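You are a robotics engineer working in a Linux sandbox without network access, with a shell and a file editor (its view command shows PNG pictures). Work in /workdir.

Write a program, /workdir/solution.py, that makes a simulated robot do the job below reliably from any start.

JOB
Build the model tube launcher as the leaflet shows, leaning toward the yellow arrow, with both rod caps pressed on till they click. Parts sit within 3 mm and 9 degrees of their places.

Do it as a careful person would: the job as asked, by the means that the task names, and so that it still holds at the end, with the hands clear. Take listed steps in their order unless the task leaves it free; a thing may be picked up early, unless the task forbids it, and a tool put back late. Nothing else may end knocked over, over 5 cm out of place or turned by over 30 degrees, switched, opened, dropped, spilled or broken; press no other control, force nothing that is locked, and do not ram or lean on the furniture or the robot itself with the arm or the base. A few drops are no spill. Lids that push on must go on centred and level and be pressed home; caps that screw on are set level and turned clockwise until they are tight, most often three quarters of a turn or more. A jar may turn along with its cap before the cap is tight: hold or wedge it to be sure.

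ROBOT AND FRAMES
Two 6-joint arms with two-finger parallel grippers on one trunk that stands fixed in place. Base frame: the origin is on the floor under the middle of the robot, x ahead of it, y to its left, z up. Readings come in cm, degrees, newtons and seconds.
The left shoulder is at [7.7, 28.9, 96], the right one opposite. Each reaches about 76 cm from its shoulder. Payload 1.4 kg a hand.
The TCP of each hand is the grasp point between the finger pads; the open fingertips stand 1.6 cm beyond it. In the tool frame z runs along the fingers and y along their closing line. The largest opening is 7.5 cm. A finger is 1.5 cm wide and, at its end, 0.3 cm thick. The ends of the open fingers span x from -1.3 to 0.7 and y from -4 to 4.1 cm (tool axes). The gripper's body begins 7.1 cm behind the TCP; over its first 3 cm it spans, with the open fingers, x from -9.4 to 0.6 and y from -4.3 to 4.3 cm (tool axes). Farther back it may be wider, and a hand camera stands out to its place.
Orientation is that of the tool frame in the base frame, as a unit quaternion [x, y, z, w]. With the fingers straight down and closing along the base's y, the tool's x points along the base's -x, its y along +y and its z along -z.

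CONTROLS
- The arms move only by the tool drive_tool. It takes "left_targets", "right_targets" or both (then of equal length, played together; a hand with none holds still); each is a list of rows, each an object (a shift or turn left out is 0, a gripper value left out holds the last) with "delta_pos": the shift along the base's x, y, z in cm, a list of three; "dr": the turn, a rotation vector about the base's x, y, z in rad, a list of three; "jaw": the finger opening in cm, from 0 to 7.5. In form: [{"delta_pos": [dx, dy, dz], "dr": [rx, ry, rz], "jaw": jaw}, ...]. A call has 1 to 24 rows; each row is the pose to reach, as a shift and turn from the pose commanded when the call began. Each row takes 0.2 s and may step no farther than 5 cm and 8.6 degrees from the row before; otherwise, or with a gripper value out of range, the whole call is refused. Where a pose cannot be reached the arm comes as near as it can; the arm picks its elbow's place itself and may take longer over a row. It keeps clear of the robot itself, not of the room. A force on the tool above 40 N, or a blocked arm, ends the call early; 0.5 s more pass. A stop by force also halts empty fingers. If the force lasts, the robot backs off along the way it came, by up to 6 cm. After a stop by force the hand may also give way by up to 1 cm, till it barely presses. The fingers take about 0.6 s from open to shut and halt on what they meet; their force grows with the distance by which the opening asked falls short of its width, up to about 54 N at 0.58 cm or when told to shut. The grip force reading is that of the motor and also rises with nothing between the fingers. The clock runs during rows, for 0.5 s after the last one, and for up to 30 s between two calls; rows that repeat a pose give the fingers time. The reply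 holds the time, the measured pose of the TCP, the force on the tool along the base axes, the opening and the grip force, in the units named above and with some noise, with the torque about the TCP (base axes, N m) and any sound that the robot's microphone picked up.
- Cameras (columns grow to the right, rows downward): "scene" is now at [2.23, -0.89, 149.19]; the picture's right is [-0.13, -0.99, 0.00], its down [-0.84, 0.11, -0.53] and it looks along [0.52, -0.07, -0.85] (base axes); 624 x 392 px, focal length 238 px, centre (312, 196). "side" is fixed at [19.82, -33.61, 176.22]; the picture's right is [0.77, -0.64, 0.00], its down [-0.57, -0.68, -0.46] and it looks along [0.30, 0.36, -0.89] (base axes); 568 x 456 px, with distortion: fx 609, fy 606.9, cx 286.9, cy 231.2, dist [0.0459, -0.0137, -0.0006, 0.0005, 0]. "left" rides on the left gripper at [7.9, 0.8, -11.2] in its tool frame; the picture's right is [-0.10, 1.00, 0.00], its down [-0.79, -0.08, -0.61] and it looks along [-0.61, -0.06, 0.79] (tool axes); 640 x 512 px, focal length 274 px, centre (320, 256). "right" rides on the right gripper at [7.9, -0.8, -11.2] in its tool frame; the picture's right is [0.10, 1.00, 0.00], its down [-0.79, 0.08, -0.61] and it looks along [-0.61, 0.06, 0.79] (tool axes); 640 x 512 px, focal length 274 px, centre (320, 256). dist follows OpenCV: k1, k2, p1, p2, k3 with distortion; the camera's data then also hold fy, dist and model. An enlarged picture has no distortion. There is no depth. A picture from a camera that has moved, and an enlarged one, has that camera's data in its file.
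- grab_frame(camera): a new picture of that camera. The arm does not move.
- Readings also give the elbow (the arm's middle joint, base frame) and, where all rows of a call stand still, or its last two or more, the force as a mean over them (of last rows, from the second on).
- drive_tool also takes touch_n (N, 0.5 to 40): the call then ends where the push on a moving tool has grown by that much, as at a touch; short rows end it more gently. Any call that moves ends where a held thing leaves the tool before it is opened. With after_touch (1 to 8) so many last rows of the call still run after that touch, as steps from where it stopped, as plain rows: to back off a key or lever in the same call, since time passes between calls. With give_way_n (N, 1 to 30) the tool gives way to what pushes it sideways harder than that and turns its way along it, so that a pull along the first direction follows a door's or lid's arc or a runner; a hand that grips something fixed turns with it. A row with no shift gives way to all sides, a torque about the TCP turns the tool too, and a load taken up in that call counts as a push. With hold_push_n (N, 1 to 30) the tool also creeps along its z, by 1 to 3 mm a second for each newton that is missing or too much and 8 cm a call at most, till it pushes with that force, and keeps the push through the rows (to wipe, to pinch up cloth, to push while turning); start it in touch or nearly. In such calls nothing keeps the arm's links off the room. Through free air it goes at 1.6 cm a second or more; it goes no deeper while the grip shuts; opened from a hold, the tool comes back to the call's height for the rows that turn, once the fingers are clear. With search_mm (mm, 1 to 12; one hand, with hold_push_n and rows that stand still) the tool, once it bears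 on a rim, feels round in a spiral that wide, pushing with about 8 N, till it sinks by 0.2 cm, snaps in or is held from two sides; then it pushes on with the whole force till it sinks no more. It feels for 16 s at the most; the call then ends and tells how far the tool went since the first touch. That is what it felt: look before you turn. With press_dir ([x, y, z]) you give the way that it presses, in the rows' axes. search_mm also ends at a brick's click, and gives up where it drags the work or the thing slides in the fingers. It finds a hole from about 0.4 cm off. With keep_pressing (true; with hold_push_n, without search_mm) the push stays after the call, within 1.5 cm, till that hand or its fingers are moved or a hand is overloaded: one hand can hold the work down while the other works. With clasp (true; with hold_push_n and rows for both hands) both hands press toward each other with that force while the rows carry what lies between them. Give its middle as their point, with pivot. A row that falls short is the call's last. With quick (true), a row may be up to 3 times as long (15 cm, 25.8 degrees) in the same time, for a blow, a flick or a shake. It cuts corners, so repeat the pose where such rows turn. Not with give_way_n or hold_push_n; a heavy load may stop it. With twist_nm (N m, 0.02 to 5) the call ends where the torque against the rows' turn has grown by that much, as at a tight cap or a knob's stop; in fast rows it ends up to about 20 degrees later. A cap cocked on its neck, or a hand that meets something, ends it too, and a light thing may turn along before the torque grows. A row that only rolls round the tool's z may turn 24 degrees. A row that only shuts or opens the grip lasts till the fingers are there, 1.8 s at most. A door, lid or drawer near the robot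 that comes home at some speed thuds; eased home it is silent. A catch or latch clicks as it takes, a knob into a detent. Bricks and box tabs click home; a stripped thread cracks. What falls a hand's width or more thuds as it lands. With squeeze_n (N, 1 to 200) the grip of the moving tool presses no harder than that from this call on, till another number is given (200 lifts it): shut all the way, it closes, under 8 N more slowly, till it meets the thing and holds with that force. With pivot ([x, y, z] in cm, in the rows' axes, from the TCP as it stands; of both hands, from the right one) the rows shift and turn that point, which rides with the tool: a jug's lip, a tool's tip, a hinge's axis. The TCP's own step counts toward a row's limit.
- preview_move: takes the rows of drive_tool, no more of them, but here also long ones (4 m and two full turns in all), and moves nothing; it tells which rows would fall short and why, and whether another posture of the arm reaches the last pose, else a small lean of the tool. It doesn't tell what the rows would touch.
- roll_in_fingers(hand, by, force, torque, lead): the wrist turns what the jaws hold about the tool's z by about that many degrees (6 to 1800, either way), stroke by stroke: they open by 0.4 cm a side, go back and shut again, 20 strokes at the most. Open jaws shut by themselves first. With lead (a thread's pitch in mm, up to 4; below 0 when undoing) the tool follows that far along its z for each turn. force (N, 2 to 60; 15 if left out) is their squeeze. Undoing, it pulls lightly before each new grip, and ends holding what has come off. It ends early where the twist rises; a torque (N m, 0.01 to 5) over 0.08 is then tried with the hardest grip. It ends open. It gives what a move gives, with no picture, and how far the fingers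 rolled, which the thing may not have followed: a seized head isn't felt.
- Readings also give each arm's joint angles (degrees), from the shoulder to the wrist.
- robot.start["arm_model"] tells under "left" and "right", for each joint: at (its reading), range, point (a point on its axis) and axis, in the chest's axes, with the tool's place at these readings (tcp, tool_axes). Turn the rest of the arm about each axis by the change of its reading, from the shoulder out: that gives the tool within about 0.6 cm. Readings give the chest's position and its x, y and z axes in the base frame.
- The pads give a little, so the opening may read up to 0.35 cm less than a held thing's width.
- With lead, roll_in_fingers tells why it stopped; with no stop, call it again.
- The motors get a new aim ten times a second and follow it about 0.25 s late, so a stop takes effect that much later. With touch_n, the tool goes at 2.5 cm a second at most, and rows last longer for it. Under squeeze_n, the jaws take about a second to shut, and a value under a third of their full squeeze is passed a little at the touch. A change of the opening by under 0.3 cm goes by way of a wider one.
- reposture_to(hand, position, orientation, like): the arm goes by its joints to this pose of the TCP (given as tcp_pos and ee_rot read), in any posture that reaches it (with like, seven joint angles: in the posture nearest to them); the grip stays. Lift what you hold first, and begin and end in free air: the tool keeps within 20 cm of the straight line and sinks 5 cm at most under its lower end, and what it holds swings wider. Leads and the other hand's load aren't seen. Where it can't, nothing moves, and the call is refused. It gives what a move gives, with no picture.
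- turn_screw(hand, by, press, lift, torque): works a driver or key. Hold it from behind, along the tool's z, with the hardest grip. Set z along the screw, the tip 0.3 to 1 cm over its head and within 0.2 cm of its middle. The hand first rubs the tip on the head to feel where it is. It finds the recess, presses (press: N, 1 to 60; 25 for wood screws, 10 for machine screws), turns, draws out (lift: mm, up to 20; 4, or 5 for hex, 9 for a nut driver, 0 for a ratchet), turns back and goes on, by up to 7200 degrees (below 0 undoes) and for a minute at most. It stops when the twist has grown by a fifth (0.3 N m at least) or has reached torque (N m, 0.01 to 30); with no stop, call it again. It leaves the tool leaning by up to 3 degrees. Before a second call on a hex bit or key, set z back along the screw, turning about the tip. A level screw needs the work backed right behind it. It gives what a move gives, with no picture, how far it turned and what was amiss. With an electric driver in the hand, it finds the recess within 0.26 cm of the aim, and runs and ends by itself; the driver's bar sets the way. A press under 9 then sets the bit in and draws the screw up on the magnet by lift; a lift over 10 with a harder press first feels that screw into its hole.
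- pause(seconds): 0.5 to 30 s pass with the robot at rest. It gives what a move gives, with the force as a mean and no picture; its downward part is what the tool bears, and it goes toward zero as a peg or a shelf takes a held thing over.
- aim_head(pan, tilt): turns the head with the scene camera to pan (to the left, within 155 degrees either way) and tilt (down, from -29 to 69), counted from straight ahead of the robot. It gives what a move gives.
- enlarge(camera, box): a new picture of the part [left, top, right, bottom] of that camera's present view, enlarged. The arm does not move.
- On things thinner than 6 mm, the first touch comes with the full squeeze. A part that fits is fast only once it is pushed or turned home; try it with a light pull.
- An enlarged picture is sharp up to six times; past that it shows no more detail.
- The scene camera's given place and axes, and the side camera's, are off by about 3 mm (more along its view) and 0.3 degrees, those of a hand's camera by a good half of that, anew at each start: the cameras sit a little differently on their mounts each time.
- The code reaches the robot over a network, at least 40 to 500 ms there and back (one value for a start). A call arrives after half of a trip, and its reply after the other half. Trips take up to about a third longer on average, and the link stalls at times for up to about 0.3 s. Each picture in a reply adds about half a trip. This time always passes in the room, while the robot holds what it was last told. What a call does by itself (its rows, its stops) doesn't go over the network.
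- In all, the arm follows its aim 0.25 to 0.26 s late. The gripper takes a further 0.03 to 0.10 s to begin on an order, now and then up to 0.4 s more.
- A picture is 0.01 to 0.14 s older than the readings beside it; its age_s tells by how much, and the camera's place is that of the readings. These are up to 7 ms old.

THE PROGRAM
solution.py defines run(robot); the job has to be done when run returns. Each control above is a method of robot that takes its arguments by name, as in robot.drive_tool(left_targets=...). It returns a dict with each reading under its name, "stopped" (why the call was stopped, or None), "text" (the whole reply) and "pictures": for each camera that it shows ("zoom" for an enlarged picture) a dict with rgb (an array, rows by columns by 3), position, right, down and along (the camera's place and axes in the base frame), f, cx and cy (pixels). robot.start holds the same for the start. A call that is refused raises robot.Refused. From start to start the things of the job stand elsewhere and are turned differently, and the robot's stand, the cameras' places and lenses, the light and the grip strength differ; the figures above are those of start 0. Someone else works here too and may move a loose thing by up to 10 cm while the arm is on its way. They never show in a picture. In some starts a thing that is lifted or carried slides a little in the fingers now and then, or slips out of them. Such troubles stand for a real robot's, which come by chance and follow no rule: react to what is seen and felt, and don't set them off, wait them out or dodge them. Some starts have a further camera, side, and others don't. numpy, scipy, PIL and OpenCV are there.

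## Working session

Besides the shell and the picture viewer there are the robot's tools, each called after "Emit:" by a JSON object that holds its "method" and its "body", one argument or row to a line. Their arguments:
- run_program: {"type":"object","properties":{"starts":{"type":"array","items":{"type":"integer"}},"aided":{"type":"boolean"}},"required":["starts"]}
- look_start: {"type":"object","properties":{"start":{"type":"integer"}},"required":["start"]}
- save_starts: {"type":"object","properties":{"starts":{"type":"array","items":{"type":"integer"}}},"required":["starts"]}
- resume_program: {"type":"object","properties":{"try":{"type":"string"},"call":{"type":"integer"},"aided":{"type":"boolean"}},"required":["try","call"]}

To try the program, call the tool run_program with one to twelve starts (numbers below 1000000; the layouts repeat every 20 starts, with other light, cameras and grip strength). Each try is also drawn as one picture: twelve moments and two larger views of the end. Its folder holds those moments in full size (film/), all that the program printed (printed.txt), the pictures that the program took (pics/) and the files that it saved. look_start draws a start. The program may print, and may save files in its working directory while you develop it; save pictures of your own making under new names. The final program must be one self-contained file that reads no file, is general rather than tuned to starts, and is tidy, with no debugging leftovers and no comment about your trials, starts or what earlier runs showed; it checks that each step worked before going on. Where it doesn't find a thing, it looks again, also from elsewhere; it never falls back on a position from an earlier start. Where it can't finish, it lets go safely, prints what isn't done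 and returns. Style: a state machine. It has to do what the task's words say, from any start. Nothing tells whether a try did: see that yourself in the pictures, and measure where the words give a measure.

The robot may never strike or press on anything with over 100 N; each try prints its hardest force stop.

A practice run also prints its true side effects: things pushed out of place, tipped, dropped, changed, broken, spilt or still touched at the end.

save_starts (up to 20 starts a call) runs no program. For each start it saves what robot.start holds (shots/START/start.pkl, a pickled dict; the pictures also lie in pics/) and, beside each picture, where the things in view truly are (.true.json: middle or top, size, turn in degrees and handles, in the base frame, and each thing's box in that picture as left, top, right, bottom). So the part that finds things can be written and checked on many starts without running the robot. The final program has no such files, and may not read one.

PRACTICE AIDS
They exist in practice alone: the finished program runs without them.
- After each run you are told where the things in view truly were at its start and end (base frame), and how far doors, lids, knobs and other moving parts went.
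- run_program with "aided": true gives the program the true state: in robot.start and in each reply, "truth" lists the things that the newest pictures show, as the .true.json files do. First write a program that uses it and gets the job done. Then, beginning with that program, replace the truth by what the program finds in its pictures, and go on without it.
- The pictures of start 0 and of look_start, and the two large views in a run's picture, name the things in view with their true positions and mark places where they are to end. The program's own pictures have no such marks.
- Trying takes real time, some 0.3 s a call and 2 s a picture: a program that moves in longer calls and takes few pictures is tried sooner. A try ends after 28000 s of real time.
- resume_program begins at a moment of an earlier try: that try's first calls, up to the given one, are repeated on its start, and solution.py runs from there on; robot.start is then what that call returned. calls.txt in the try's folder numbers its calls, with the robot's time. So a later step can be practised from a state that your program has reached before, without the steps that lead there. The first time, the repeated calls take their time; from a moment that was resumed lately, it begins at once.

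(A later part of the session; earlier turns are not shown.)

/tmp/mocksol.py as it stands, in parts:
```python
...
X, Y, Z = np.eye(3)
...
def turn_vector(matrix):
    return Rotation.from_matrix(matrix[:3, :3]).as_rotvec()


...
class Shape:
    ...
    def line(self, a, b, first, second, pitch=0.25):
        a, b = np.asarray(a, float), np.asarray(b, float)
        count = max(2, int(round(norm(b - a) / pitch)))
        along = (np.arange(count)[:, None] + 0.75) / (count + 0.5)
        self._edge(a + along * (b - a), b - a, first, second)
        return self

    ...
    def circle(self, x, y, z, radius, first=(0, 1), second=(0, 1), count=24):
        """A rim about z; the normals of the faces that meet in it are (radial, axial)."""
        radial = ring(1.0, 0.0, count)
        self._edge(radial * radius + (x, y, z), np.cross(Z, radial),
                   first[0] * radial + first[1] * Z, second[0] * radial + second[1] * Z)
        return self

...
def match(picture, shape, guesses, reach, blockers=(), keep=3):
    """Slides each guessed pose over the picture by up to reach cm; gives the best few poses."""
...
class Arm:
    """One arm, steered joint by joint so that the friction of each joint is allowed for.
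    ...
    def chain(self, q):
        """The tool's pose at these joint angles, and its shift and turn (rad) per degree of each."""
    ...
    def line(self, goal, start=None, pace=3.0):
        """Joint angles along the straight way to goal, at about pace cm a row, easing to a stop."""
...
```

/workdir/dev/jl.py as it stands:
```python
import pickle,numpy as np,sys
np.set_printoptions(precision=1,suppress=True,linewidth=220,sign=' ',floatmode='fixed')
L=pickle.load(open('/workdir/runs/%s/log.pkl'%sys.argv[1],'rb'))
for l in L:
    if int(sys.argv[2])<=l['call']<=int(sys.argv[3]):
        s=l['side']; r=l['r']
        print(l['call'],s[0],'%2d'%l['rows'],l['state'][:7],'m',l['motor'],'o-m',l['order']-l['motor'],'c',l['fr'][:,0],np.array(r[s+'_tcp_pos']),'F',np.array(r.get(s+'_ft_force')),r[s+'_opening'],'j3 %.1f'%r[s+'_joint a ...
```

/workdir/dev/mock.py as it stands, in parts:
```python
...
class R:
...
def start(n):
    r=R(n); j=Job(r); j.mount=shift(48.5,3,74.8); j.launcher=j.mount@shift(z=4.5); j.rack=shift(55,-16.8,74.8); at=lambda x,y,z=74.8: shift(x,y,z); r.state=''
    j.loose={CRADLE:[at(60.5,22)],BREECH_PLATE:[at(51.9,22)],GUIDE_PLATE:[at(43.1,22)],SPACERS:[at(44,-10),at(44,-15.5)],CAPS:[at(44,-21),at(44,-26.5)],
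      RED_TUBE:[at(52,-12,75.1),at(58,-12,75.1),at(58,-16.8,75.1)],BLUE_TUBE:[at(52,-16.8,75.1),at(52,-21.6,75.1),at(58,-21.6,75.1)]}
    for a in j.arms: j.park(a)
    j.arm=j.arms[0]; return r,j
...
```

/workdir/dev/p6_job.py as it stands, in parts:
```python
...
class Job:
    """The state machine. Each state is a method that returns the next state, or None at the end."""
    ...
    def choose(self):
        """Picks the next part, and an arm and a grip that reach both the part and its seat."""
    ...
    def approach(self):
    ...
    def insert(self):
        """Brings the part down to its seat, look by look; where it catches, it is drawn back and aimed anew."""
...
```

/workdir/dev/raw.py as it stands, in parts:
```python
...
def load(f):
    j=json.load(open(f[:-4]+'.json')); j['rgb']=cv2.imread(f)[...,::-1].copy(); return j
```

```bash
cd /workdir; python3 -c "
import pickle;s=pickle.load(open('shots/0/start.pkl','rb'));print(s['arm_model']['left']['range'],s['arm_model']['right']['range'])"; cat > dev/sl.py <<'E'
import sys,re
a,b=int(sys.argv[2]),int(sys.argv[3]); n=0
for l in open('/workdir/runs/%s/log.txt'%sys.argv[1]):
    m=re.match(r'\s*#(\d+)',l)
    if m: n=int(m.group(1))
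    if a<=n<=b:
        l=l.rstrip()
        if len(sys.argv)>4: l=re.sub(r'\((W?[\d.]+)/\d+ [^)]*\)',r'\1',l)
        print(l[:200])
E
python3 dev/sl.py 017_start14 17 285 s
```

```text
[[-148.0, 173.0], [-88.0, 118.0], [0.0, 0.0], [2.0, 175.0], [-88.0, 88.0], [2.0, 178.0], [-118.0, 118.0]] [[-148.0, 173.0], [-88.0, 118.0], [0.0, 0.0], [2.0, 175.0], [-88.0, 88.0], [2.0, 178.0], [-118.0, 118.0]]
#17 choose cradle t=46
  #20 see -14.6 5.4 -54.0 r -1.1 0 -0.1  0.96
  #22 see -3.9 1.3 -8.7 r -0.2 0.0 0.1  0.99
#25 carry open 5.04
  #28 obs -4.6 5.2 24.4 r 0.5 4.0 -1.1  0.98 0.96
  #30 obs 2.4 -1.1 23.3 r -0.1 -0.5 0.0  0.96 0.99
  #32 obs -0.9 -0.1 12.6 r 0.1 0.2 0  0.98 0.93
  #34 obs -0.3 -0.4 11.3 r 0.0 0.1 0  0.97 0.95
  #36 obs -0.3 -0.3 9.1 r 0.1 0.1 0  0.96 0.96
  #38 obs -0.2 -0.3 0.2 r 0.0 0.0 0  0.96 0.92
  #41 check  0.99 0.96
#41 choose breech plate t=101
  #44 see -5.7 -2.9 -28.5 r 0.1 -0.3 -0.6  1.00
  #46 see -0.1 -1.5 -7.9 r 0.3 -0.1 -0.4  1.00
#49 carry open 5.50
  #51 obs -0.2 -2.7 86.0 r 0 0.6 -0.8  0.97 0.92
  #53 obs 0.1 -0.9 67.0 r -0.4 -0.1 -0.2  0.97 0.99
  #55 obs -1.7 -0.5 60.9 r -1.6 -0.7 -1.0  0.96 0.99
  #57 obs 0.6 -0.9 62.3 r 0.7 0.6 -0.5  0.97 1.00
  #59 obs 3.6 -2.1 62.2 r -0.3 -0.5 0.0  0.98 0.99
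  #61 obs 3.9 -0.5 69.4 r -0.6 -0.6 0.5  0.98 0.99
  #63 obs 0.3 0.3 64.7 r -0.1 -0.1 0.2  0.97 0.99
  #65 obs -0.6 -0.1 55.9 r 0 0.0 0.0  0.97 1.00
  #67 obs -0.1 -0.1 35.4 r -0.1 0.1 0  0.99 0.93
  #69 obs -0.5 0 14.8 r 0.0 0.2 0  0.99 0.91
  #71 obs -0.2 -0.4 0.3 r -0.2 -0.1 -0.1  0.98 0.99
  #74 check  0.94 0.99
#74 choose spacer t=158
  #79 see -23.0 3.6 -35.8 r -0.6 -0.7 0.1  0.99
  #81 see -5.3 0.3 -9.1 r 0.1 0.1 0.1  0.98
#84 carry open 1.38
  #86 obs -3.0 6.9 74.1 r 0.0 0.1 0.6  1.00 0.75 h0.97
  #88 obs -3.3 4.1 49.9 r 0.5 0.5 0.6  0.94 0.74 h0.96
  #90 obs -0.8 -1.9 47.8 r -0.5 0.2 -0.2  0.97 0.75 h0.99
  #92 obs 0.5 -0.1 42.0 r -0.6 0.3 -0.7  0.97 0.66 h0.97
  #94 obs 0.1 -0.3 22.3 r 0.2 0.1 -0.1  1.00 0.60 h0.90
  #96 obs -0.2 -0.2 1.5 r -0.6 0 -0.9  0.94 0.63 h0.87
  #98 obs 0 0.4 0.2 r 1.6 -0.5 0.5  0.90 0.68 h0.91
  #101 check  0.63 h0.94 0.97
#101 choose spacer t=213
  #104 see -22.5 1.0 -33.5 r -0.2 -0.1 0.5  0.97
  #106 see -4.7 -1.4 -7.4 r -0.1 0.4 0.1  0.97
#109 carry open 1.40
  #111 obs 3.6 2.0 76.3 r 0.9 0.3 0.5  0.97 0.78 h0.96
  #113 obs -0.9 0.6 51.3 r 0.2 -0.1 0.0  0.99 0.75 h0.94
  #115 obs -0.7 0 42.4 r 0.0 0.1 0.6  1.00 0.77 h0.93
  #117 obs 0 0 19.4 r 0.5 0.1 1.3  0.94 0.75 h0.89
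  #119 obs 0.7 0.3 -0.1 r -0.3 -0.4 -0.5  0.91 0.75 h0.90
  #122 check  0.74 h0.95 0.99
#122 choose guide plate t=254
  #127 see -5.5 5.8 -30.9 r -1.3 -0.3 -0.3  1.00
  #129 see -3.4 -2.0 -8.8 r 0.1 0 0.1  1.00
#132 carry open 5.50
  #134 obs -3.8 -6.0 49.6 r -0.2 -0.1 -1.0  0.97 0.81 h0.91
  #136 obs 0.5 1.5 25.3 r 0.0 0.0 -0.1  0.97 0.85 h0.93
  #138 obs -0.1 1.0 16.6 r 0.1 0.2 0.1  0.98 0.86 h0.98
  #140 obs 0.2 0.6 0.2 r -0.1 0 -0.5  0.97 0.76 h0.89
  #143 check  0.77 h0.91 0.99
#143 choose rod cap t=301
  #147 see -23.9 -0.4 -33.3 r -0.6 -1.0 0.1  0.87
  #149 see -3.8 1.3 -7.2 r 0.3 0.1 -0.3  0.94
#152 carry open 1.47
  #154 obs 0.3 3.0 40.9 r -1.1 0.7 0.7  0.88 0.65 h0.96
  #156 obs 1.5 1.6 17.2 r 0 -0.3 0  0.92 0.68 h0.93
  #158 obs -2.7 -0.2 11.8 r 0.3 0.1 0.2  0.91 0.73 h0.90
  #160 obs 0.3 -0.5 8.1 r 0.2 0.2 0.1  0.89 0.74 h0.90
  #162 obs -0.5 -0.8 3.8 r 0.9 0.1 1.3  0.89 0.75 h0.94
  #164 obs -0.5 -0.6 2.8 r 1.2 -0.1 1.6  0.92 0.77 h0.94
#164 press
  #165 STOPPED stopped in row 7 (right hand): the arm was blocked; the commanded pose is now the measured one
Trouble: the right arm stopped: stopped in row 7 (right hand): the arm was blocked; the commanded pose is now the measured one
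#165 recover rod cap t=350 open 1.47
#166 carry open 1.47
  #168 obs -0.3 -1.7 31.9 r -3.6 0.8 -3.9  0.88 0.68 h0.91
  #170 obs -1.5 0.3 12.9 r -0.1 0.0 0.3  0.91 0.72 h0.90
  #172 obs 0.3 -0.7 9.4 r -0.2 0.2 0.1  0.92 0.72 h0.90
  #174 obs 1.1 0.5 10.1 r 0.9 -0.4 1.2  0.91 0.73 h0.92
  #176 obs 0.6 -1.3 9.2 r 0.9 -0.2 1.4  0.95 0.73 h0.90
  #178 obs 0.8 -0.2 8.9 r 0.8 -0.1 0.6  0.88 0.74 h0.95
  #180 obs -0.7 0 4.3 r 0.7 -0.1 1.4  0.85 0.73 h0.93
  #182 obs -0.6 0 4.3 r 1.0 0.0 2.3  0.89 0.76 h0.91
  #184 obs 0.5 -0.3 9.4 r 0.4 0 0.2  0.92 0.73 h0.89
  #186 obs 0.9 -0.2 9.4 r 0.4 -0.4 -0.3  0.91 0.73 h0.89
  #188 obs 0.5 0.5 9.3 r 0 0.4 -0.1  0.92 0.74 h0.87
  #190 obs 0.5 0.5 9.0 r 0.2 0.2 0.4  0.94 0.74 h0.83
  #192 obs -0.5 -0.2 4.1 r 0.7 0.0 0.5  0.88 0.74 h0.94
  #194 obs -0.5 -0.4 3.5 r -0.1 0.2 0.1  0.94 0.75 h0.94
  #196 obs -0.1 -0.5 5.3 r -0.5 0.5 -0.3  0.92 0.74 h0.93
  #198 obs -0.8 -0.1 2.8 r 0.4 0.1 0.5  0.92 0.74 h0.95
#198 press
  #199 heard 'snap'
  #199 push [ 1.51 -4.90 -8.59] felt [-2.88, 2.54, 9.35]
  #200 obs -0.5 -0.4 1.4 r 0.3 0.2 0.5  0.90 0.74 h0.94
  #201 push [ 0.00  0.00  0.00] felt [-1.73, -2.17, 0.66]
  #204 check  0.68 h0.91 0.92
#204 choose rod cap t=409
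  #207 see -28.7 -6.4 -29.0 r 0.5 -1.2 -0.3  0.93
  #209 see -3.4 -2.9 -6.5 r 0.3 0.0 -0.7  0.91
#212 carry open 1.48
  #215 obs 2.5 1.8 43.1 r -0.3 0.6 -0.7  0.91 0.63 h0.97
  #217 obs 0.8 2.7 17.2 r 0.3 0.5 -0.3  0.88 0.62 h0.93
  #219 obs -0.5 -0.2 14.4 r -0.4 0.0 -0.1  0.89 0.68 h0.91
  #221 obs -0.3 0.2 7.3 r 0.2 -0.1 0.2  0.92 0.68 h0.98
  #223 obs 0.4 0.2 1.3 r 0.2 -0.3 -0.4  0.89 0.64 h0.95
#223 press
  #224 push [ 2.13  4.64 -8.60] felt [-2.15, -4.39, 10.06]
  #225 obs 0.5 0.2 0.6 r -0.1 -0.1 -0.4  0.87 0.61 h0.98
  #226 heard 'snap'
  #226 push [  2.83   6.66 -11.98] felt [-2.15, -6.75, 14.15]
  #227 obs 1.0 -0.3 -0.3 r -0.1 -0.1 -0.4  0.83 0.64 h0.97
  #228 push [ 0.00  0.00  0.00] felt [-1.39, -0.95, 3.55]
  #231 check  0.65 h1.00 0.91
#231 choose red tube t=461
  #233 see -31.5 -2.2 -47.9 r 0.2 -0.7 0  0.97
  #235 see -7.4 -0.7 -8.0 r -0.2 -0.4 -0.2  0.89
#238 carry open 1.15
  #241 obs -7.9 -0.7 74.1 r 0.1 0.7 -0.1  0.89 0.67 h0.98
  #243 obs 0.8 -1.1 49.0 r 0.2 0.0 0.2  0.82 0.63 h0.94
  #245 obs -2.5 -0.1 41.9 r -0.3 2.0 -0.3  0.88 0.64 h0.93
  #247 obs -1.9 -0.5 16.3 r -0.6 0.2 -0.1  0.77 0.62 h0.86
  #249 obs -3.0 -0.3 8.5 r 0.3 0.8 1.2  0.75 0.61 h0.89
  #251 obs -3.4 0.2 7.5 r 0.5 0.4 0.2  0.70 0.55 h0.92
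  #253 obs -4.8 0 6.7 r 0.9 -0.3 0.3  0.83 0.54 h0.95
  #255 obs -3.2 0 8.1 r -1.1 -0.7 -0.2  0.79 0.57 h0.93
  #257 obs -5.4 -0.8 3.3 r -1.3 3.6 2.6  0.81 0.58 h0.91
  #259 obs -5.4 -1.2 0.9 r -0.6 0.7 0.4  0.76 0.51 h0.96
  #262 check  0.49 h0.90 0.68
#262 choose blue tube t=518
  #264 see -34.9 -4.1 -46.9 r 0.3 -0.8 -0.5  0.98
  #266 see -6.3 -1.8 -6.9 r 0.2 -0.3 -1.0  0.90
#269 carry open 1.15
  #272 obs -5.0 -0.6 73.2 r 0.4 0.9 -0.2  0.88 0.55 h0.96
  #274 obs 1.0 -0.1 51.2 r -0.1 -0.3 -0.2  0.90 0.56 h0.96
  #276 obs -3.7 -0.1 39.0 r 0 2.2 0.2  0.85 0.55 h0.94
  #278 obs -1.5 -0.6 12.0 r -0.5 -0.6 0.1  0.88 0.64 h0.96
  #280 obs -2.4 0.4 7.5 r 0.2 1.1 0.8  0.75 0.54 h0.86
  #282 obs -3.0 -0.1 0.9 r -0.8 0.7 -0.5  0.75 0.50 h0.93
  #285 check  0.51 h0.89 0.70
Trouble: the blue tube does not sit in its place
#285 recover blue tube t=565 open 2.06
#285 survey
   loose {'red tube': [[57.3, -17.1, 75.0, 0], [57.3, -12.3, 75.0, 0]], 'blue tube': [[51.3, -21.9, 75.0, 0], [57.3, -21.9, 75.0, 0]]}
```

```bash
cd /workdir; python3 -c "import matplotlib; print(matplotlib.__version__)"; cat > dev/plot.py <<'E'
import cv2,numpy as np
def panel(series,lo,hi,w=1500,h=150,x0=0,x1=400,title=''):
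    im=np.full((h,w,3),255,np.uint8)
    Y=lambda v:int(np.clip((hi-v)/(hi-lo)*h,-5,h+5)); X=lambda x:int((x-x0)/(x1-x0)*(w-40))+35
    for v in range(int(np.ceil(lo)),int(hi)+1):
        cv2.line(im,(30,Y(v)),(w,Y(v)),(150,150,150) if v==0 else (225,225,225),1); cv2.putText(im,str(v),(2,Y(v)+4),0,.35,(0,0,0),1)
    for x in range(int(x0)//20*20+20,int(x1),20): cv2.putText(im,str(x),(X(x)-10,h-2),0,.33,(120,120,120),1)
    for xs,ys,col,r in series:
        for x,y in zip(xs,ys): cv2.circle(im,(X(x),Y(y)),r,col,-1,cv2.LINE_AA)
    cv2.putText(im,title,(40,12),0,.45,(0,0,0),1); im[-1]=0
    return im
E
cat > dev/fr.py <<'E'
import pickle,sys;sys.path.insert(0,'/workdir/dev')
from plot import *
L=[l for l in pickle.load(open('/workdir/runs/%s/log.pkl'%sys.argv[1],'rb')) if l['side'][0]==sys.argv[2]]
c=np.array([l['call'] for l in L]);m=np.array([l['motor'] for l in L]);o=np.array([l['order'] for l in L]);f=np.array([l['fr'] for l in L])
dm=np.diff(m,axis=0,prepend=m[:1]); P=[]
free=np.array([l['state'].split()[0] not in('press','close') and l['rows']>3 for l in L])
for j in range(6):
    e=o[:,j]-m[:,j]; up=(dm[:,j]>.25)&free; dn=(dm[:,j]<-.25)&free; st=~up&~dn&free; big=abs(dm[:,j])>5
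    r=[1.2,4,3.5,3.5,3,2.5][j]
    P.append(panel([(c,f[:,j,0]+f[:,j,1],(190,190,255),1),(c,f[:,j,0]-f[:,j,1],(255,190,190),1),(c[st],e[st],(150,150,150),2),(c[up&~big],e[up&~big],(0,0,255),3),(c[dn&~big],e[dn&~big],(255,0,0),3),(c[up&big],e[up&big],(0,160,255),2),(c[dn&big],e[dn&big],(200,200,0),2)],-r,r,x0=c[0],x1=min(c[-1],int(sys.argv[3]) if len(sys.argv)>3 else 999),title='j%d'%(j+1)))
cv2.imwrite('/workdir/pics/m0.png',np.vstack(P))
E
python3 dev/fr.py 017_start14 r 290
```

```text
Traceback (most recent call last):
  File "<string>", line 1, in <module>
    import matplotlib; print(matplotlib.__version__)
    ^^^^^^^^^^^^^^^^^
ModuleNotFoundError: No module named 'matplotlib'
```

View /workdir/pics/m0.png

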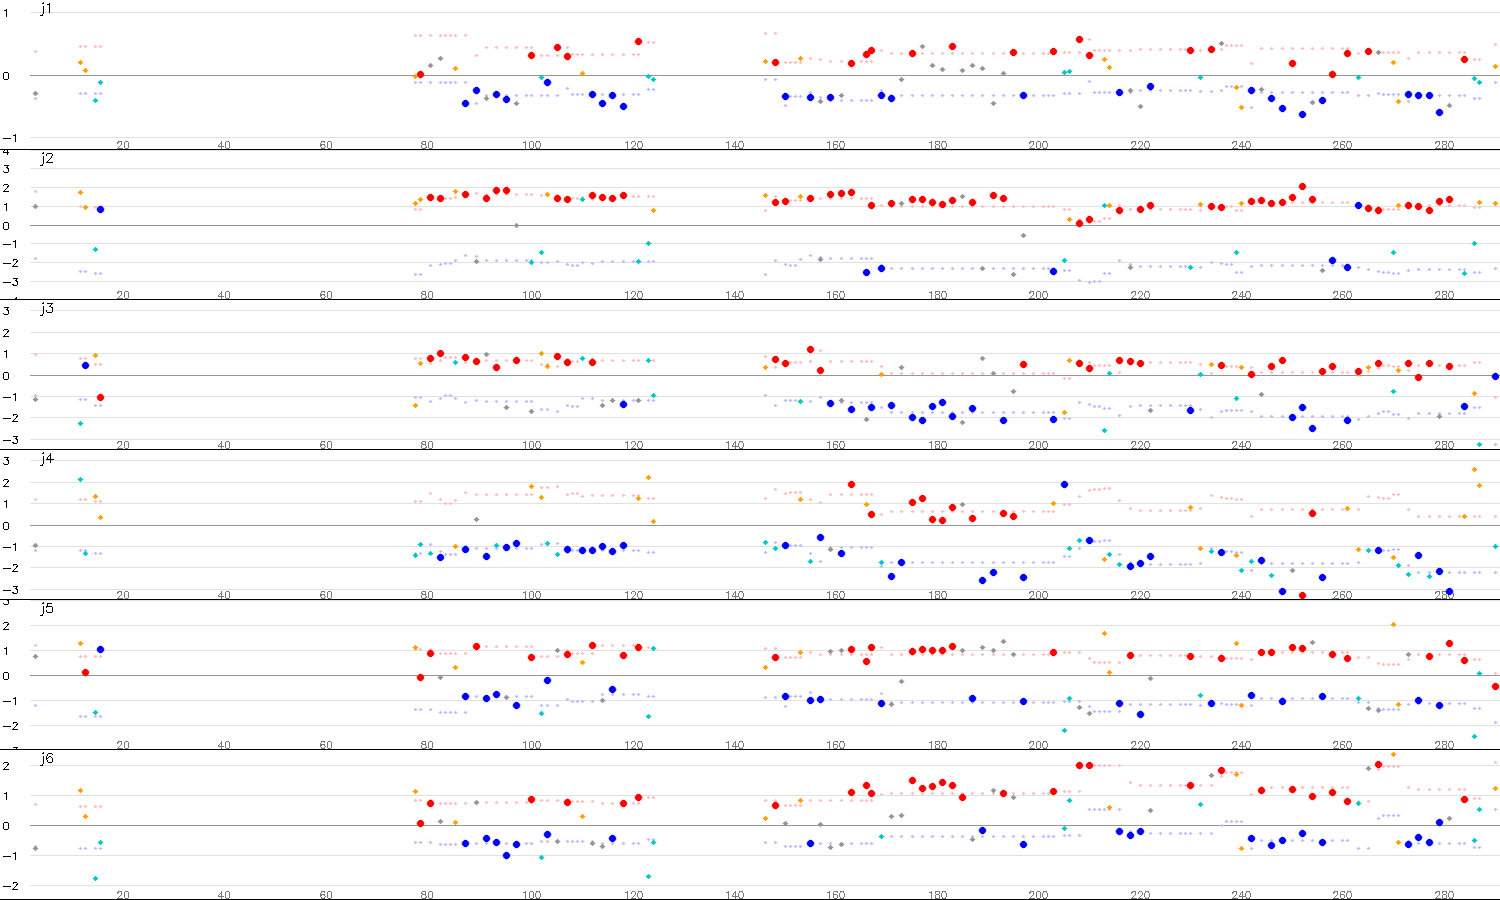

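```bash
cd /workdir/dev; cat > rec.py <<'E'
from mock import *
np.set_printoptions(precision=1,suppress=True,linewidth=170)
St=pickle.load(open('/workdir/runs/017_start13/state017.pkl','rb')); L=pickle.load(open('/workdir/runs/017_start13/log.pkl','rb'))
r=R(0); r.start=St['start']; j=Job(r); j.mount,j.launcher,j.rack=St['mount'],St['launcher'],St['rack']
kinds={k.name:k for k in vars(S).values() if isinstance(k,Kind)}; j.loose={kinds[k]:v for k,v in St['loose'].items()}
for a,d in zip(j.arms,St['arms']):
    vars(a).update(d); l=[l for l in L if l['side']==a.side and l['call']<=17][-1]; a.q,a.motor=l['q'],l['motor']
j.arm=j.arms[0]
def play(self,orders,jaw=None):
    for o in orders: print(o,self.chain(o+self.offset)[0][:3,3])
    sys.exit()
Arm.play=play
j.choose(); print(np.degrees(turn_vector(j.grip))); j.approach()
E
python3 rec.py; cd ..; python3 dev/sl.py 017_start16 225 300 s; python3 dev/jl.py 017_start16 255 300 | cut -c1-230
```

```text
[113.9 110.4  -9.9]
[-32.6   5.3  91.   85.1  89.6 -30.5] [ 25.9  45.1 100.7]
[-27.2   6.7  91.5  82.3  88.2 -31.7] [28.4 43.4 99.7]
[-22.3   8.4  89.1  79.6  87.  -33.2] [31.7 42.  99.9]
[-18.   10.6  88.4  77.   85.8 -35.2] [34.1 40.4 99.1]
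[-14.2  13.1  87.2  74.5  84.7 -37.5] [36.5 38.7 98.3]
[-10.9  16.   85.5  72.3  83.5 -40.3] [38.9 37.1 97.5]
[ -8.   19.   83.5  70.4  82.4 -43.3] [41.1 35.5 96.8]
[ -5.5  22.3  80.9  68.8  81.3 -46.5] [43.3 34.  96. ]
[ -3.4  25.6  78.   67.5  80.1 -49.9] [45.4 32.6 95.3]
[ -1.6  29.1  74.8  66.7  79.  -53.3] [47.4 31.2 94.6]
[ -0.1  32.5  71.2  66.3  77.9 -56.7] [49.3 29.9 94. ]
[  1.2  36.   67.3  66.2  76.9 -60.1] [51.1 28.7 93.4]
[  2.3  39.5  63.2  69.   75.9 -63.4] [51.7 27.6 92.7]
[  3.2  43.   58.8  69.7  75.  -66.5] [53.3 26.6 92.2]
[  4.   46.4  54.3  70.7  74.1 -69.4] [54.6 25.7 91.7]
[  4.6  49.7  49.6  72.   73.3 -72.1] [55.9 24.9 91.2]
[  5.1  53.   44.8  73.5  72.6 -74.5] [56.9 24.2 90.9]
[  5.5  56.   40.   75.2  72.1 -76.6] [57.9 23.5 90.5]
[  5.9  58.9  35.3  77.   71.6 -78.3] [58.6 23.  90.3]
[  6.1  61.5  31.   78.8  71.2 -79.7] [59.2 22.6 90.1]
[  6.3  63.7  27.2  80.5  70.9 -80.7] [59.6 22.3 89.9]
[  6.4  65.2  24.5  81.6  70.8 -81.3] [59.9 22.2 89.8]
[  6.4  65.8  23.5  82.1  70.7 -81.5] [59.9 22.1 89.8]
[  6.1  62.2  25.7  79.7  71.9 -80.8] [60.6 22.8 92.1]
[  6.1  59.9  35.5  72.   71.9 -80.8] [60.7 22.8 89.7]
[  6.1  59.5  41.2  66.7  71.9 -80.8] [60.8 22.8 87.5]
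[  6.1  63.5  44.7  63.   71.9 -80.8] [60.  22.8 82.4]
[  6.1  63.9  46.5  60.8  71.9 -80.8] [60.  22.8 81.3]
[  6.1  64.1  47.1  60.1  71.9 -80.8] [60.  22.8 80.9]
[  6.1  64.1  47.1  60.1  71.9 -80.8] [60.  22.8 80.9]
  #225 obs -2.4 -0.2 12.7 r 0 0.6 0.2  0.84 0.65 h0.88
  #227 obs -2.6 0 12.2 r -0.2 0.5 0.1  0.78 0.65 h0.84
  #229 obs -3.7 -0.5 7.2 r 0.4 0.7 1.4  0.72 0.66 h0.88
  #231 obs -4.0 0 0.7 r 0.6 0.8 1.0  0.84 0.61 h0.89
  #234 check  0.56 h0.90 0.75
Trouble: the red tube does not sit in its place
#234 recover red tube t=400 open 2.06
#234 survey
   loose {'red tube': [[57.7, -17.1, 74.9, 0], [57.7, -12.3, 74.9, 0]], 'blue tube': [[51.7, -21.9, 74.9, 0], [51.7, -17.1, 74.9, 0], [57.7, -21.9, 74.9, 0]]}
#238 choose red tube t=408
  #241 see -34.7 -0.8 -54.5 r -0.6 -0.3 0  0.92
  #243 see -4.8 -0.6 -6.5 r 0 -0.6 -0.1  0.97
#248 carry open 1.20
  #251 obs 0.9 1.9 102.4 r 7.8 -10.0 -2.4  0.88 0.44 h0.46 W0.72 h0.76
  #253 obs 19.7 19.6 97.5 r 4.4 -3.5 -1.8  0.89 0.25 h0.14 W0.28 h0.19
Trouble: the launcher is not seen where it should be
#253 recover red tube t=441 open 1.20
#253 carry open 1.20
  #255 obs -32.0 -39.8 54.7 r -7.4 6.3 3.2  0.85 0.29 h0.25 W0.30 h0.25
Trouble: the launcher is not seen where it should be
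#255 recover red tube t=446 open 1.20
#259 survey
   loose {'red tube': [[57.7, -17.1, 74.9, 0], [57.7, -12.3, 74.9, 0]], 'blue tube': [[51.7, -21.9, 74.9, 0], [51.7, -17.1, 74.9, 0], [57.7, -21.9, 74.9, 0]]}
#263 choose red tube t=465
  #266 see -39.7 -23.2 -26.4 r 0.7 3.3 -1.3  0.99
  #268 see -4.0 -30.9 -5.2 r 1.0 0.3 -1.4  1.00
#273 carry open 1.18
  #276 obs -11.9 -104.9 -36.1 r -4.8 32.2 -0.3  0.71 0.22 h0.26 W0.53 h0.69
Trouble: row 1 steps farther than a row can; nothing moved
#277 recover red tube t=493 open 1.15
#277 survey
   loose {'red tube': [], 'blue tube': [[51.7, -21.9, 74.9, 0], [51.7, -17.1, 74.9, 0], [57.7, -21.9, 74.9, 0]]}
#281 choose red tube t=500
Trouble: no red tube is to be seen
#281 recover red tube t=500 open 1.15
#281 survey
   loose {'red tube': [], 'blue tube': [[51.7, -21.9, 74.9, 0], [51.7, -17.1, 74.9, 0], [57.7, -21.9, 74.9, 0]]}
#285 choose red tube t=509
Trouble: no red tube is to be seen
#285 recover red tube t=509 open 1.20
#285 survey
   loose {'red tube': [], 'blue tube': [[51.7, -21.9, 74.9, 0], [51.7, -17.1, 74.9, 0], [57.7, -21.9, 74.9, 0]]}
#289 choose red tube t=518
Trouble: no red tube is to be seen
#289 recover red tube t=518 open 1.15
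#289 survey
   loose {'red tube': [], 'blue tube': [[51.7, -21.9, 74.9, 0], [51.7, -17.1, 74.9, 0], [57.7, -21.9, 74.9, 0]]}
#294 choose red tube t=526
Trouble: no red tube is to be seen
#294 give_up
Not done: red tube, blue tube, red tube, blue tube, red tube, blue tube
left offset [ 0.29  0.75 -0.05  0.54 -0.39 -2.54] eye [  7.85   0.95 -11.33] fr [-0.21 -0.67 -0.40 -0.14 -0.17 -0.13  0.37  1.74  1.01  1.19  0.83  0.83]
right offset [-0.53 -0.52  2.52 -0.77 -0.16  1.01] eye [  7.73  -0.87 -11.14] fr [-136.98 -219.30   59.01   -8.78 -203.28   15.01   -3.83    3.72   -0.82    3.26    5.30   -4.06]
256 r 16 recover m [  25.4   53.0   26.8   75.7  105.4   21.0] o-m [-0.1  2.0 -1.9  2.3 -1.5 -1.2] c [-0.4  1.3  1.8 -1.6 -0.5  0.2] [ 54.5 -10.2  98.7] F [-3.1 -1.5 -0.6] 1.2   
257 r 15 recover m [  21.2   50.2   64.9   36.7  100.8   17.9] o-m [-0.1  1.4  1.1 -2.0 -0.4 -0.0] c [-0.4  1.3  1.8 -1.6 -0.5  0.2] [ 57.6 -11.9  84.8] F [ 0.2  0.9  1.9] 1.2   
258 r  5 recover m [  21.6   49.3   67.3   34.1  100.9   17.4] o-m [ 0.2 -2.6  1.2 -1.9  0.6 -1.1] c [-0.4 -0.7  0.6  1.5 -0.5 -0.4] [ 57.5 -11.6  84.6] F [ 4.8  2.0 -0.3] 1.2   
259 r  3 recover m [  21.4   49.4   67.5   34.8  100.8   17.4] o-m [-0.2 -0.8  0.3  0.8 -0.4 -0.4] c [-0.4 -0.7  0.6  1.5 -0.5 -0.4] [ 57.2 -11.9  84.3] F [ 0.3  0.3 -0.2] 2.81   
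260 r 18 survey  m [  8.2  18.0  71.0  71.7  92.6   6.9] o-m [-0.3 -2.1  1.8  1.1 -1.3 -0.9] c [-0.4 -0.7  0.6  1.5 -0.5 -0.4] [ 44.0 -24.8 103.4] F [ 3.6  1.4  1.7] 2.81   
261 r 17 survey  m [-27.2  -0.1  92.4  86.3  88.7 -28.0] o-m [-5.8 -2.0  1.2 -1.1  2.1 -6.4] c [-0.4 -0.7  0.6  1.5 -0.5 -0.4] [ 26.0 -42.2 103.2] F [ 1.8 -0.6  1.0] 2.81   
264 r 14 approac m [ 14.8  41.3  57.7  57.8  96.2  10.7] o-m [-1.6 -4.5  9.1 -7.1  3.4 -0.9] c [-5.2  0.2  0.6  1.5  1.1 -5.7] [ 54.6 -18.1  94.1] F [-4.2 -1.0 -1.4] 3.41   
265 r 14 approac m [ 18.1  55.2  47.1  51.0  99.2  13.4] o-m [-1.8 -6.1 14.0 -9.2  2.4 -1.8] c [-5.2  0.2  0.6  1.5  1.1 -5.7] [ 59.6 -14.2  88.4] F [ 0.6  0.8  1.0] 3.41   
267 r  8 approac m [  18.6   47.0   70.8   32.6  100.5   13.0] o-m [-1.6 -7.3 10.0 -7.3  2.7 -0.9] c [-5.2 -7.5 12.9 -5.5  1.1 -5.7] [ 57.7 -14.8  85.0] F [ 4.7  0.3  0.1] 3.41   
269 r  8 approac m [  20.4   48.0   68.6   35.1  103.5   16.1] o-m [-0.4 -3.6  8.4 -6.3  0.2  0.1] c [-2.6 -6.2  9.4 -3.7  1.6 -1.9] [ 57.4 -13.8  85.1] F [-3.8 -5.1  0.5] 3.43   
270 r  7 approac m [  20.6   48.4   68.0   34.9  103.3   16.2] o-m [ 0.4 -2.7  8.9 -9.6 -3.4  0.6] c [-1.6 -5.5  9.4 -3.7  0.0 -1.3] [ 57.6 -13.4  85.1] F [-4.6 -6.8  3.5] 3.46   
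271 r  7 approac m [  20.7   48.4   68.2   34.3  103.1   16.2] o-m [  0.9  -2.3  10.5 -10.6  -5.5   1.0] c [-1.0 -5.2  9.5 -5.3 -1.2 -0.9] [ 57.7 -13.3  85.0] F [-2.0 -6.6  6.4] 3.46   
272 r  3 close r m [  20.1   48.3   68.1   35.3  104.9   15.8] o-m [ 0.1 -4.8  9.7 -7.1 -3.7 -0.0] c [-0.5 -4.9  9.6 -6.1 -1.9 -0.5] [ 57.7 -14.4  85.1] F [-0.5 -5.6  1.6] 1.2   
273 r  8 close r m [  21.3   47.7   63.4   42.6  102.4   16.3] o-m [-1.7 -8.0  9.3 -4.1  0.6 -1.0] c [-0.5 -4.9  9.6 -6.1 -1.9 -0.5] [ 56.5 -12.8  87.2] F [-0.1 -0.1 -1.2] 1.18   
274 r 16 carry r m [ 22.3  58.0  21.1  73.6  99.1  16.7] o-m [ 18.9 -27.3  40.4 -23.1  19.4  14.2] c [-0.5 -5.5  9.9 -7.0 -1.9 -0.5] [ 57.0 -10.6  97.3] F [-2.8 -1.9 -0.3] 1.18   
275 r 15 carry r m [  33.3   49.9   54.4   53.8  104.3   25.7] o-m [ 18.9 -11.4  12.1 -12.2  21.3  13.5] c [-0.5 -5.5  9.9 -7.0 -1.9 -0.5] [51.2 -3.0 89.0] F [-0.3 -1.3  0.8] 1.15   
277 r  3 release m [  33.3   49.9   54.4   53.8  104.3   25.7] o-m [ 18.9 -11.4  12.1 -12.2  21.3  13.5] c [ 11.8 -11.6  10.9  -8.8  21.2   9.0] [51.2 -3.0 89.0] F [-0.3 -1.3  0.8] 1.15   
278 r 19 survey  m [  20.5   67.2   23.5   69.8  104.7   25.5] o-m [ 21.0 -60.3  58.4  -7.6  11.7   4.9] c [ 11.8 -11.6  10.9  -8.8  21.2   9.0] [ 58.5 -12.9  88.0] F [-4.3 -2.3 -0.3] 1.15   
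279 r 19 survey  m [-10.5  60.2  49.9  75.0 121.1  -0.6] o-m [ -2.8 -69.3  52.6  -0.0  -7.7 -19.9] c [ 11.8 -11.6  10.9  -8.8  21.2   9.0] [ 47.4 -46.4  85.2] F [-4.7  1.4  0.1] 1.15   
282 r 13 survey  m [ -9.6  25.7  87.1  47.2 127.4  -7.5] o-m [ -3.0 -53.2   7.7  24.8 -13.4 -20.9] c [ -9.3 -68.1  51.2  -8.8  -8.2 -22.8] [ 44.9 -47.3  95.3] F [ 3.0 -0.1 -0.2] 1.15   
283 r 13 survey  m [ -7.8  19.4 134.6  -4.5 114.1 -22.7] o-m [-27.1 -87.1   8.7  79.5 -32.9 -30.4] c [ -9.3 -68.1  51.2  -8.8  -8.2 -22.8] [ 39.1 -42.9  80.6] F [  3.2   0.0  12.1] 1.2   
286 r 18 survey  m [-11.3  17.4 144.1 -84.5 127.1 -54.2] o-m [ -29.5 -106.2  -21.7  120.6  -44.1   -2.0] c [-33.1 -86.0  10.8  -8.8 -31.2 -33.5] [ 44.6 -50.9 101.5] F [ 2.2 -0.8 -1.7] 1.15   
287 r 18 survey  m [  4.3   6.4 147.0 -55.7 137.4 -49.7] o-m [-63.5 -92.5 -45.6 130.7 -80.0 -14.3] c [-33.1 -86.0  10.8  -8.8 -31.2 -33.5] [ 43.9 -41.7  98.0] F [-0.2 -0.6  2.5] 1.15   
290 r 17 survey  m [  5.1  10.1 147.5 -84.8 138.0 -73.8] o-m [-69.4 -96.2 -39.5  23.3 -77.6   6.3] c [-68.6 -91.4 -41.6  -8.8 -76.9 -17.8] [ 43.7 -41.9 105.0] F [ 0.1 -1.0  0.8] 1.15   
291 r 16 survey  m [  6.7  10.1 147.7 -85.8 139.2 -74.6] o-m [ -78.3 -115.7  -69.1  118.0 -102.3   29.0] c [-68.6 -91.4 -41.6  -8.8 -76.9 -17.8] [ 43.6 -41.1 105.1] F [-0.6 -0.7  1.1] 1.15   
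292 r 16 survey  m [  2.0  50.3  60.8  20.5 145.3 -33.7] o-m [ -97.4 -141.9  -12.9   54.5 -134.7  -14.3] c [-68.6 -91.4 -41.6  -8.8 -76.9 -17.8] [ 62.5 -43.2  97.0] F [-0.9  0.6  0.7] 1.15   
295 r 19 give_up m [   8.7   71.0   53.5  -61.2  162.9 -113.8] o-m [-107.2 -178.9   -2.6  104.9 -164.0   70.9] c [-101.9 -139.5  -10.8   -8.8 -130.7  -17.7] [ 65.2 -38.3 101.0] F [-4.8 -1.8  1.6] 1.15   
296 r 19 give_up m [  3.8  84.5  19.2   9.7 165.3 -67.4] o-m [-133.3 -225.3   60.2   65.3 -209.5   19.5] c [-101.9 -139.5  -10.8   -8.8 -130.7  -17.7] [ 66.9 -43.1  93.9] F [-2.6  0.9  1.1] 1.15   
```

```bash
cd /workdir; for r in 14 15 16; do python3 dev/jl.py 017_start$r 18 33 | grep -v close | cut -c1-200; echo; done; python3 - <<'E'
import pickle,glob,collections
C=collections.Counter()
for f in sorted(glob.glob('runs/01[4-7]*/log.pkl')):
    for l in pickle.load(open(f,'rb')):
        for k,v in l.get('r',{}).items():
            C[k.replace('left','X').replace('right','X')]+=1
            if 'reach' in k and l['call']<276: print(f[5:16],l['call'],l['rows'],v[:130])
print(list(C.items()))
E
```

```text
18 l 16 approac m [  4.0  45.6  54.7  68.0  72.5 -75.6] o-m [ 0.3  0.8  0.0  0.8 -1.4 -1.4] c [ 0.2 -1.0  0.1  0.2  0.1 -0.0] [ 55.8  25.6  91.7] F [-5.2 -0.3 -1.8] 7.0   
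19 l 15 approac m [  5.8  58.8  51.9  57.4  69.9 -85.1] o-m [ 0.1  1.8  0.8 -1.4 -0.2 -0.4] c [ 0.2 -1.0  0.1  0.2  0.1 -0.0] [ 59.9  22.9  82.5] F [-0.3  0.7  0.4] 7.0   
21 l  8 approac m [  6.3  64.2  52.0  52.7  69.9 -85.1] o-m [ 0.4  2.0 -1.3 -1.0  0.1 -0.1] c [ 0.2  0.0 -0.1 -0.2  0.1 -0.0] [ 60.2  22.3  77.9] F [-4.2 -0.3  0.8] 7.0   
23 l  5 approac m [  6.0  65.3  52.0  51.9  69.9 -85.1] o-m [-0.3  2.0 -1.4 -1.1  0.0 -0.1] c [ 0.0  0.2 -0.3  0.1  0.1 -0.0] [ 60.3  22.7  77.0] F [-3.2 -0.1  1.7] 7.0   
26 l 14 carry c m [ 21.5  52.2  48.9  71.4  71.1 -69.9] o-m [ 0.2 -3.1  0.0 -1.9  1.4  1.5] c [ 0.1 -0.5  0.0 -0.2  0.1 -0.0] [ 51.7  10.4  88.9] F [ 2.8 -1.6 -1.1] 5.04   
27 l 13 carry c m [ 29.6  53.1  58.0  60.5  71.4 -60.6] o-m [ 0.1  1.7  0.3 -1.1 -0.2  0.4] c [ 0.1 -0.5  0.0 -0.2  0.1 -0.0] [ 48.3   4.0  84.2] F [ 1.1  0.4  0.4] 5.04   
29 l 11 insert  m [ 30.6  49.9  64.2  52.7  73.6 -58.8] o-m [ 0.4 -2.7  1.1 -1.7  1.1  0.7] c [ 0.1 -0.6 -0.6 -0.2  0.1 -0.0] [ 48.8   3.4  84.2] F [ 4.9 -2.7 -0.6] 5.04   
31 l  6 insert  m [ 30.6  50.6  65.6  51.5  73.2 -58.9] o-m [ 0.1  1.6  0.4 -1.1 -1.2  0.1] c [ 0.1 -0.4 -0.1 -0.7 -0.1 -0.0] [ 48.5   3.5  83.0] F [-0.1 -0.1  0.9] 5.04   
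33 l  5 insert  m [ 30.5  50.8  65.6  51.2  73.3 -58.9] o-m [ 0.1  1.6  1.2 -2.0 -0.2 -0.0] c [ 0.1 -0.6 -0.3 -0.4 -0.1 -0.0] [ 48.5   3.5  82.9] F [-0.7  0.8  2.5] 5.04   

19 l 16 approac m [  4.1  47.8  51.1  70.5  73.4 -73.0] o-m [ 0.3  1.4 -1.5  1.8 -1.1 -1.6] c [-0.0 -1.1  0.1 -0.5 -0.2 -0.1] [ 55.8  25.7  91.5] F [-4.9  1.0 -2.1] 7.0   
20 l 15 approac m [  5.8  62.1  47.9  62.1  70.8 -83.4] o-m [ 0.1  2.1 -2.1 -1.2  0.0 -0.5] c [-0.0 -1.1  0.1 -0.5 -0.2 -0.1] [ 58.9  23.3  81.2] F [-6.1 -0.3 -0.2] 7.0   
22 l  7 approac m [  6.7  69.9  39.6  60.7  71.8 -82.4] o-m [ 0.4  1.7 -1.4 -1.4  0.8  0.4] c [-0.0  0.3 -2.7  0.0 -0.2  0.2] [ 61.0  22.4  78.3] F [-5.3  0.9 -0.2] 7.0   
24 l  6 approac m [  6.7  71.1  39.0  59.8  70.8 -82.5] o-m [ 0.1  2.0 -0.9 -0.9 -1.0 -0.8] c [ 0.0  0.0 -1.6 -0.2 -0.4 -0.1] [ 61.2  22.1  77.5] F [-2.5  0.5  0.1] 7.0   
25 l  5 approac m [  6.7  71.0  39.6  59.7  71.6 -82.6] o-m [ 0.0  2.3 -0.9  1.9  0.8 -0.9] c [ 0.0  0.1 -1.3  0.1 -0.1 -0.2] [ 61.1  22.4  77.3] F [-2.3  0.0  0.5] 7.0   
26 l  4 approac m [  6.6  71.5  39.2  60.5  71.5 -82.9] o-m [ 0.0  2.0 -0.4  1.7 -0.0 -0.8] c [ 0.0  0.3 -1.2  0.4 -0.1 -0.2] [ 60.8  22.4  77.0] F [-2.9 -0.2  0.8] 7.0   
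29 l 14 carry c m [ 21.7  51.5  43.2  73.0  72.8 -67.8] o-m [ 0.1 -0.0 -0.4  1.8  0.9  1.4] c [ 0.0 -0.4 -0.8 -0.3 -0.1 -0.2] [ 53.1  10.1  92.1] F [-3.2  0.7 -1.3] 5.0   
30 l 13 carry c m [ 29.4  56.2  51.1  64.5  72.6 -58.8] o-m [ 0.0  1.1  0.6 -1.2 -0.2  0.3] c [ 0.0 -0.4 -0.8 -0.3 -0.1 -0.2] [ 49.1   4.0  84.7] F [-0.1  0.1  0.4] 5.0   
32 l  6 insert  m [ 30.1  52.8  56.7  59.7  74.5 -56.5] o-m [ 0.4 -2.6  2.4 -2.8  0.9  0.9] c [ 0.0 -1.2  0.3  0.2 -0.1 -0.2] [ 49.1   3.9  85.0] F [ 4.5 -2.1  0.0] 5.0   

19 l 16 approac m [  4.8  43.2  58.3  63.8  73.7 -70.1] o-m [ 0.4  1.7 -1.9  1.9 -0.9 -1.7] c [-0.1 -0.8 -0.4 -0.1 -0.3 -0.3] [ 55.8  25.1  92.1] F [-4.8  1.0 -1.0] 7.01   
20 l 15 approac m [  6.6  57.7  53.8  53.7  71.2 -79.6] o-m [ 0.0  1.6  0.3 -0.7  0.1 -0.8] c [-0.1 -0.8 -0.4 -0.1 -0.3 -0.3] [ 60.3  22.4  82.8] F [-2.1  0.1  1.2] 7.01   
22 l  8 approac m [  6.8  60.8  57.3  48.0  71.8 -80.5] o-m [ 0.4  2.2 -0.0 -0.5  0.9 -1.1] c [-0.1 -0.1 -0.6  0.5 -0.3 -0.3] [ 60.1  22.4  78.6] F [ 0.9  0.5  0.7] 7.01   
24 l  6 approac m [  6.9  62.2  57.8  47.1  71.7 -80.5] o-m [ 0.4  2.1  0.0 -1.0 -0.2 -0.4] c [-0.0  0.3 -0.9  0.7 -0.3 -0.4] [ 59.8  22.3  77.1] F [-1.9  1.1  3.5] 7.01   
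25 l  4 approac m [  6.8  62.8  56.6  47.2  71.7 -80.5] o-m [ 0.2  1.6 -0.7 -1.3 -0.3 -0.4] c [ 0.0  0.3 -0.9  0.4 -0.3 -0.4] [ 60.3  22.4  77.2] F [-5.5  1.0  0.8] 7.01   
26 l  4 approac m [  6.7  62.7  56.5  47.1  71.7 -80.5] o-m [ 0.1 -2.2  1.4 -1.5 -0.2 -0.4] c [ 0.0  0.1 -0.3  0.2 -0.3 -0.4] [ 60.4  22.5  77.4] F [ 5.4  0.1 -1.3] 7.01   
29 l 13 carry c m [ 23.1  48.9  51.9  66.9  73.3 -64.7] o-m [-0.4 -1.9 -0.0 -1.0  0.8  1.1] c [ 0.0 -0.3 -0.2 -0.1 -0.3 -0.4] [ 52.0   9.3  90.3] F [ 3.0 -1.8 -0.9] 4.99   
30 l 13 carry c m [ 30.7  51.1  59.6  57.4  73.6 -55.7] o-m [-0.0  1.8  0.1 -0.7 -0.4  0.4] c [ 0.0 -0.3 -0.2 -0.1 -0.3 -0.4] [ 48.5   3.3  85.2] F [ 0.2 -0.3  1.4] 4.99   
32 l  6 insert  m [ 31.5  48.3  66.9  50.4  74.7 -53.9] o-m [ 0.3 -2.2  0.3 -1.2  0.7  0.8] c [ 0.0 -0.3 -0.5  0.4 -0.3 -0.4] [ 48.1   3.1  84.3] F [ 3.0 -1.2 -1.3] 4.99   

017_start13 38 20 row 11 (row 11: joint 4 at its end (1 is at the shoulder); short by 1.4 cm and 4.0 degrees)
017_start13 41 14 row 13 (row 13: joint 4 at its end (1 is at the shoulder); short by 1.7 cm and 4.0 degrees)
017_start13 42 13 row 1 (row 1: joint 4 at its end (1 is at the shoulder); short by 0.7 cm and 1.0 degrees)
017_start13 51 23 row 5 (row 5: the arm can't take that pose from this posture; short by 1.1 cm and 0.0 degrees)
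017_start13 55 18 row 14 (row 14: the arm can't take that pose from this posture; short by 1.4 cm and 4.0 degrees)
017_start13 56 18 row 1 (row 1: the arm can't take that pose from this posture; short by 0.7 cm and 2.0 degrees)
017_start13 58 21 row 3 (row 3: the arm can't take that pose from this posture; short by 1.0 cm and 2.0 degrees)
017_start13 60 19 row 1 (row 1: the arm can't take that pose from this posture; short by 3.1 cm and 3.0 degrees)
017_start13 64 17 row 11 (row 11: the arm is stretched; short by 1.7 cm and 4.0 degrees)
017_start13 65 17 row 1 (row 1: the arm is stretched; short by 1.2 cm and 3.0 degrees)
017_start13 70 21 row 6 (row 6: the arm can't take that pose from this posture; short by 1.6 cm and 0.0 degrees)
017_start13 78 24 row 4 (row 4: joint 4 at its end (1 is at the shoulder); short by 1.8 cm and 5.0 degrees)
017_start13 79 24 row 11 (row 11: joint 4 at its end (1 is at the shoulder); short by 0.6 cm and 0.0 degrees)
017_start13 81 22 row 11 (row 11: joint 4 at its end (1 is at the shoulder); short by 0.6 cm and 0.0 degrees)
017_start13 82 22 row 11 (row 11: joint 4 at its end (1 is at the shoulder); short by 0.6 cm and 0.0 degrees)
017_start13 83 22 row 11 (row 11: joint 4 at its end (1 is at the shoulder); short by 0.6 cm and 0.0 degrees)
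017_start13 84 22 row 11 (row 11: joint 4 at its end (1 is at the shoulder); short by 0.6 cm and 0.0 degrees)
017_start16 261 17 row 12 (row 12: joint 4 at its end (1 is at the shoulder); short by 1.0 cm and 1.0 degrees)
017_start16 274 16 row 5 (row 5: the arm can't take that pose from this posture; short by 1.0 cm and 1.0 degrees)
[('stopped', 1064), ('text', 249), ('clock', 1064), ('X_tcp_pos', 2128), ('X_ee_rot', 2128), ('X_ft_force', 2128), ('X_mean force', 274), ('X_moment', 2128), ('X_opening', 2128), ('X_grasp_force', 2128), ('X_joint angles', 2128), ('X_elbow', 2128), ("X joints allow a turn about the tool's z of", 1064), ('chest position', 1064), ('chest axes', 1064), ('head pan, tilt', 1064), ('heard', 8), ('truth', 136), ('X hand out of reach, approached as far as the arm can', 25), ('stops so far', 132), ('stopped in row 7 (X hand)', 1)]
```

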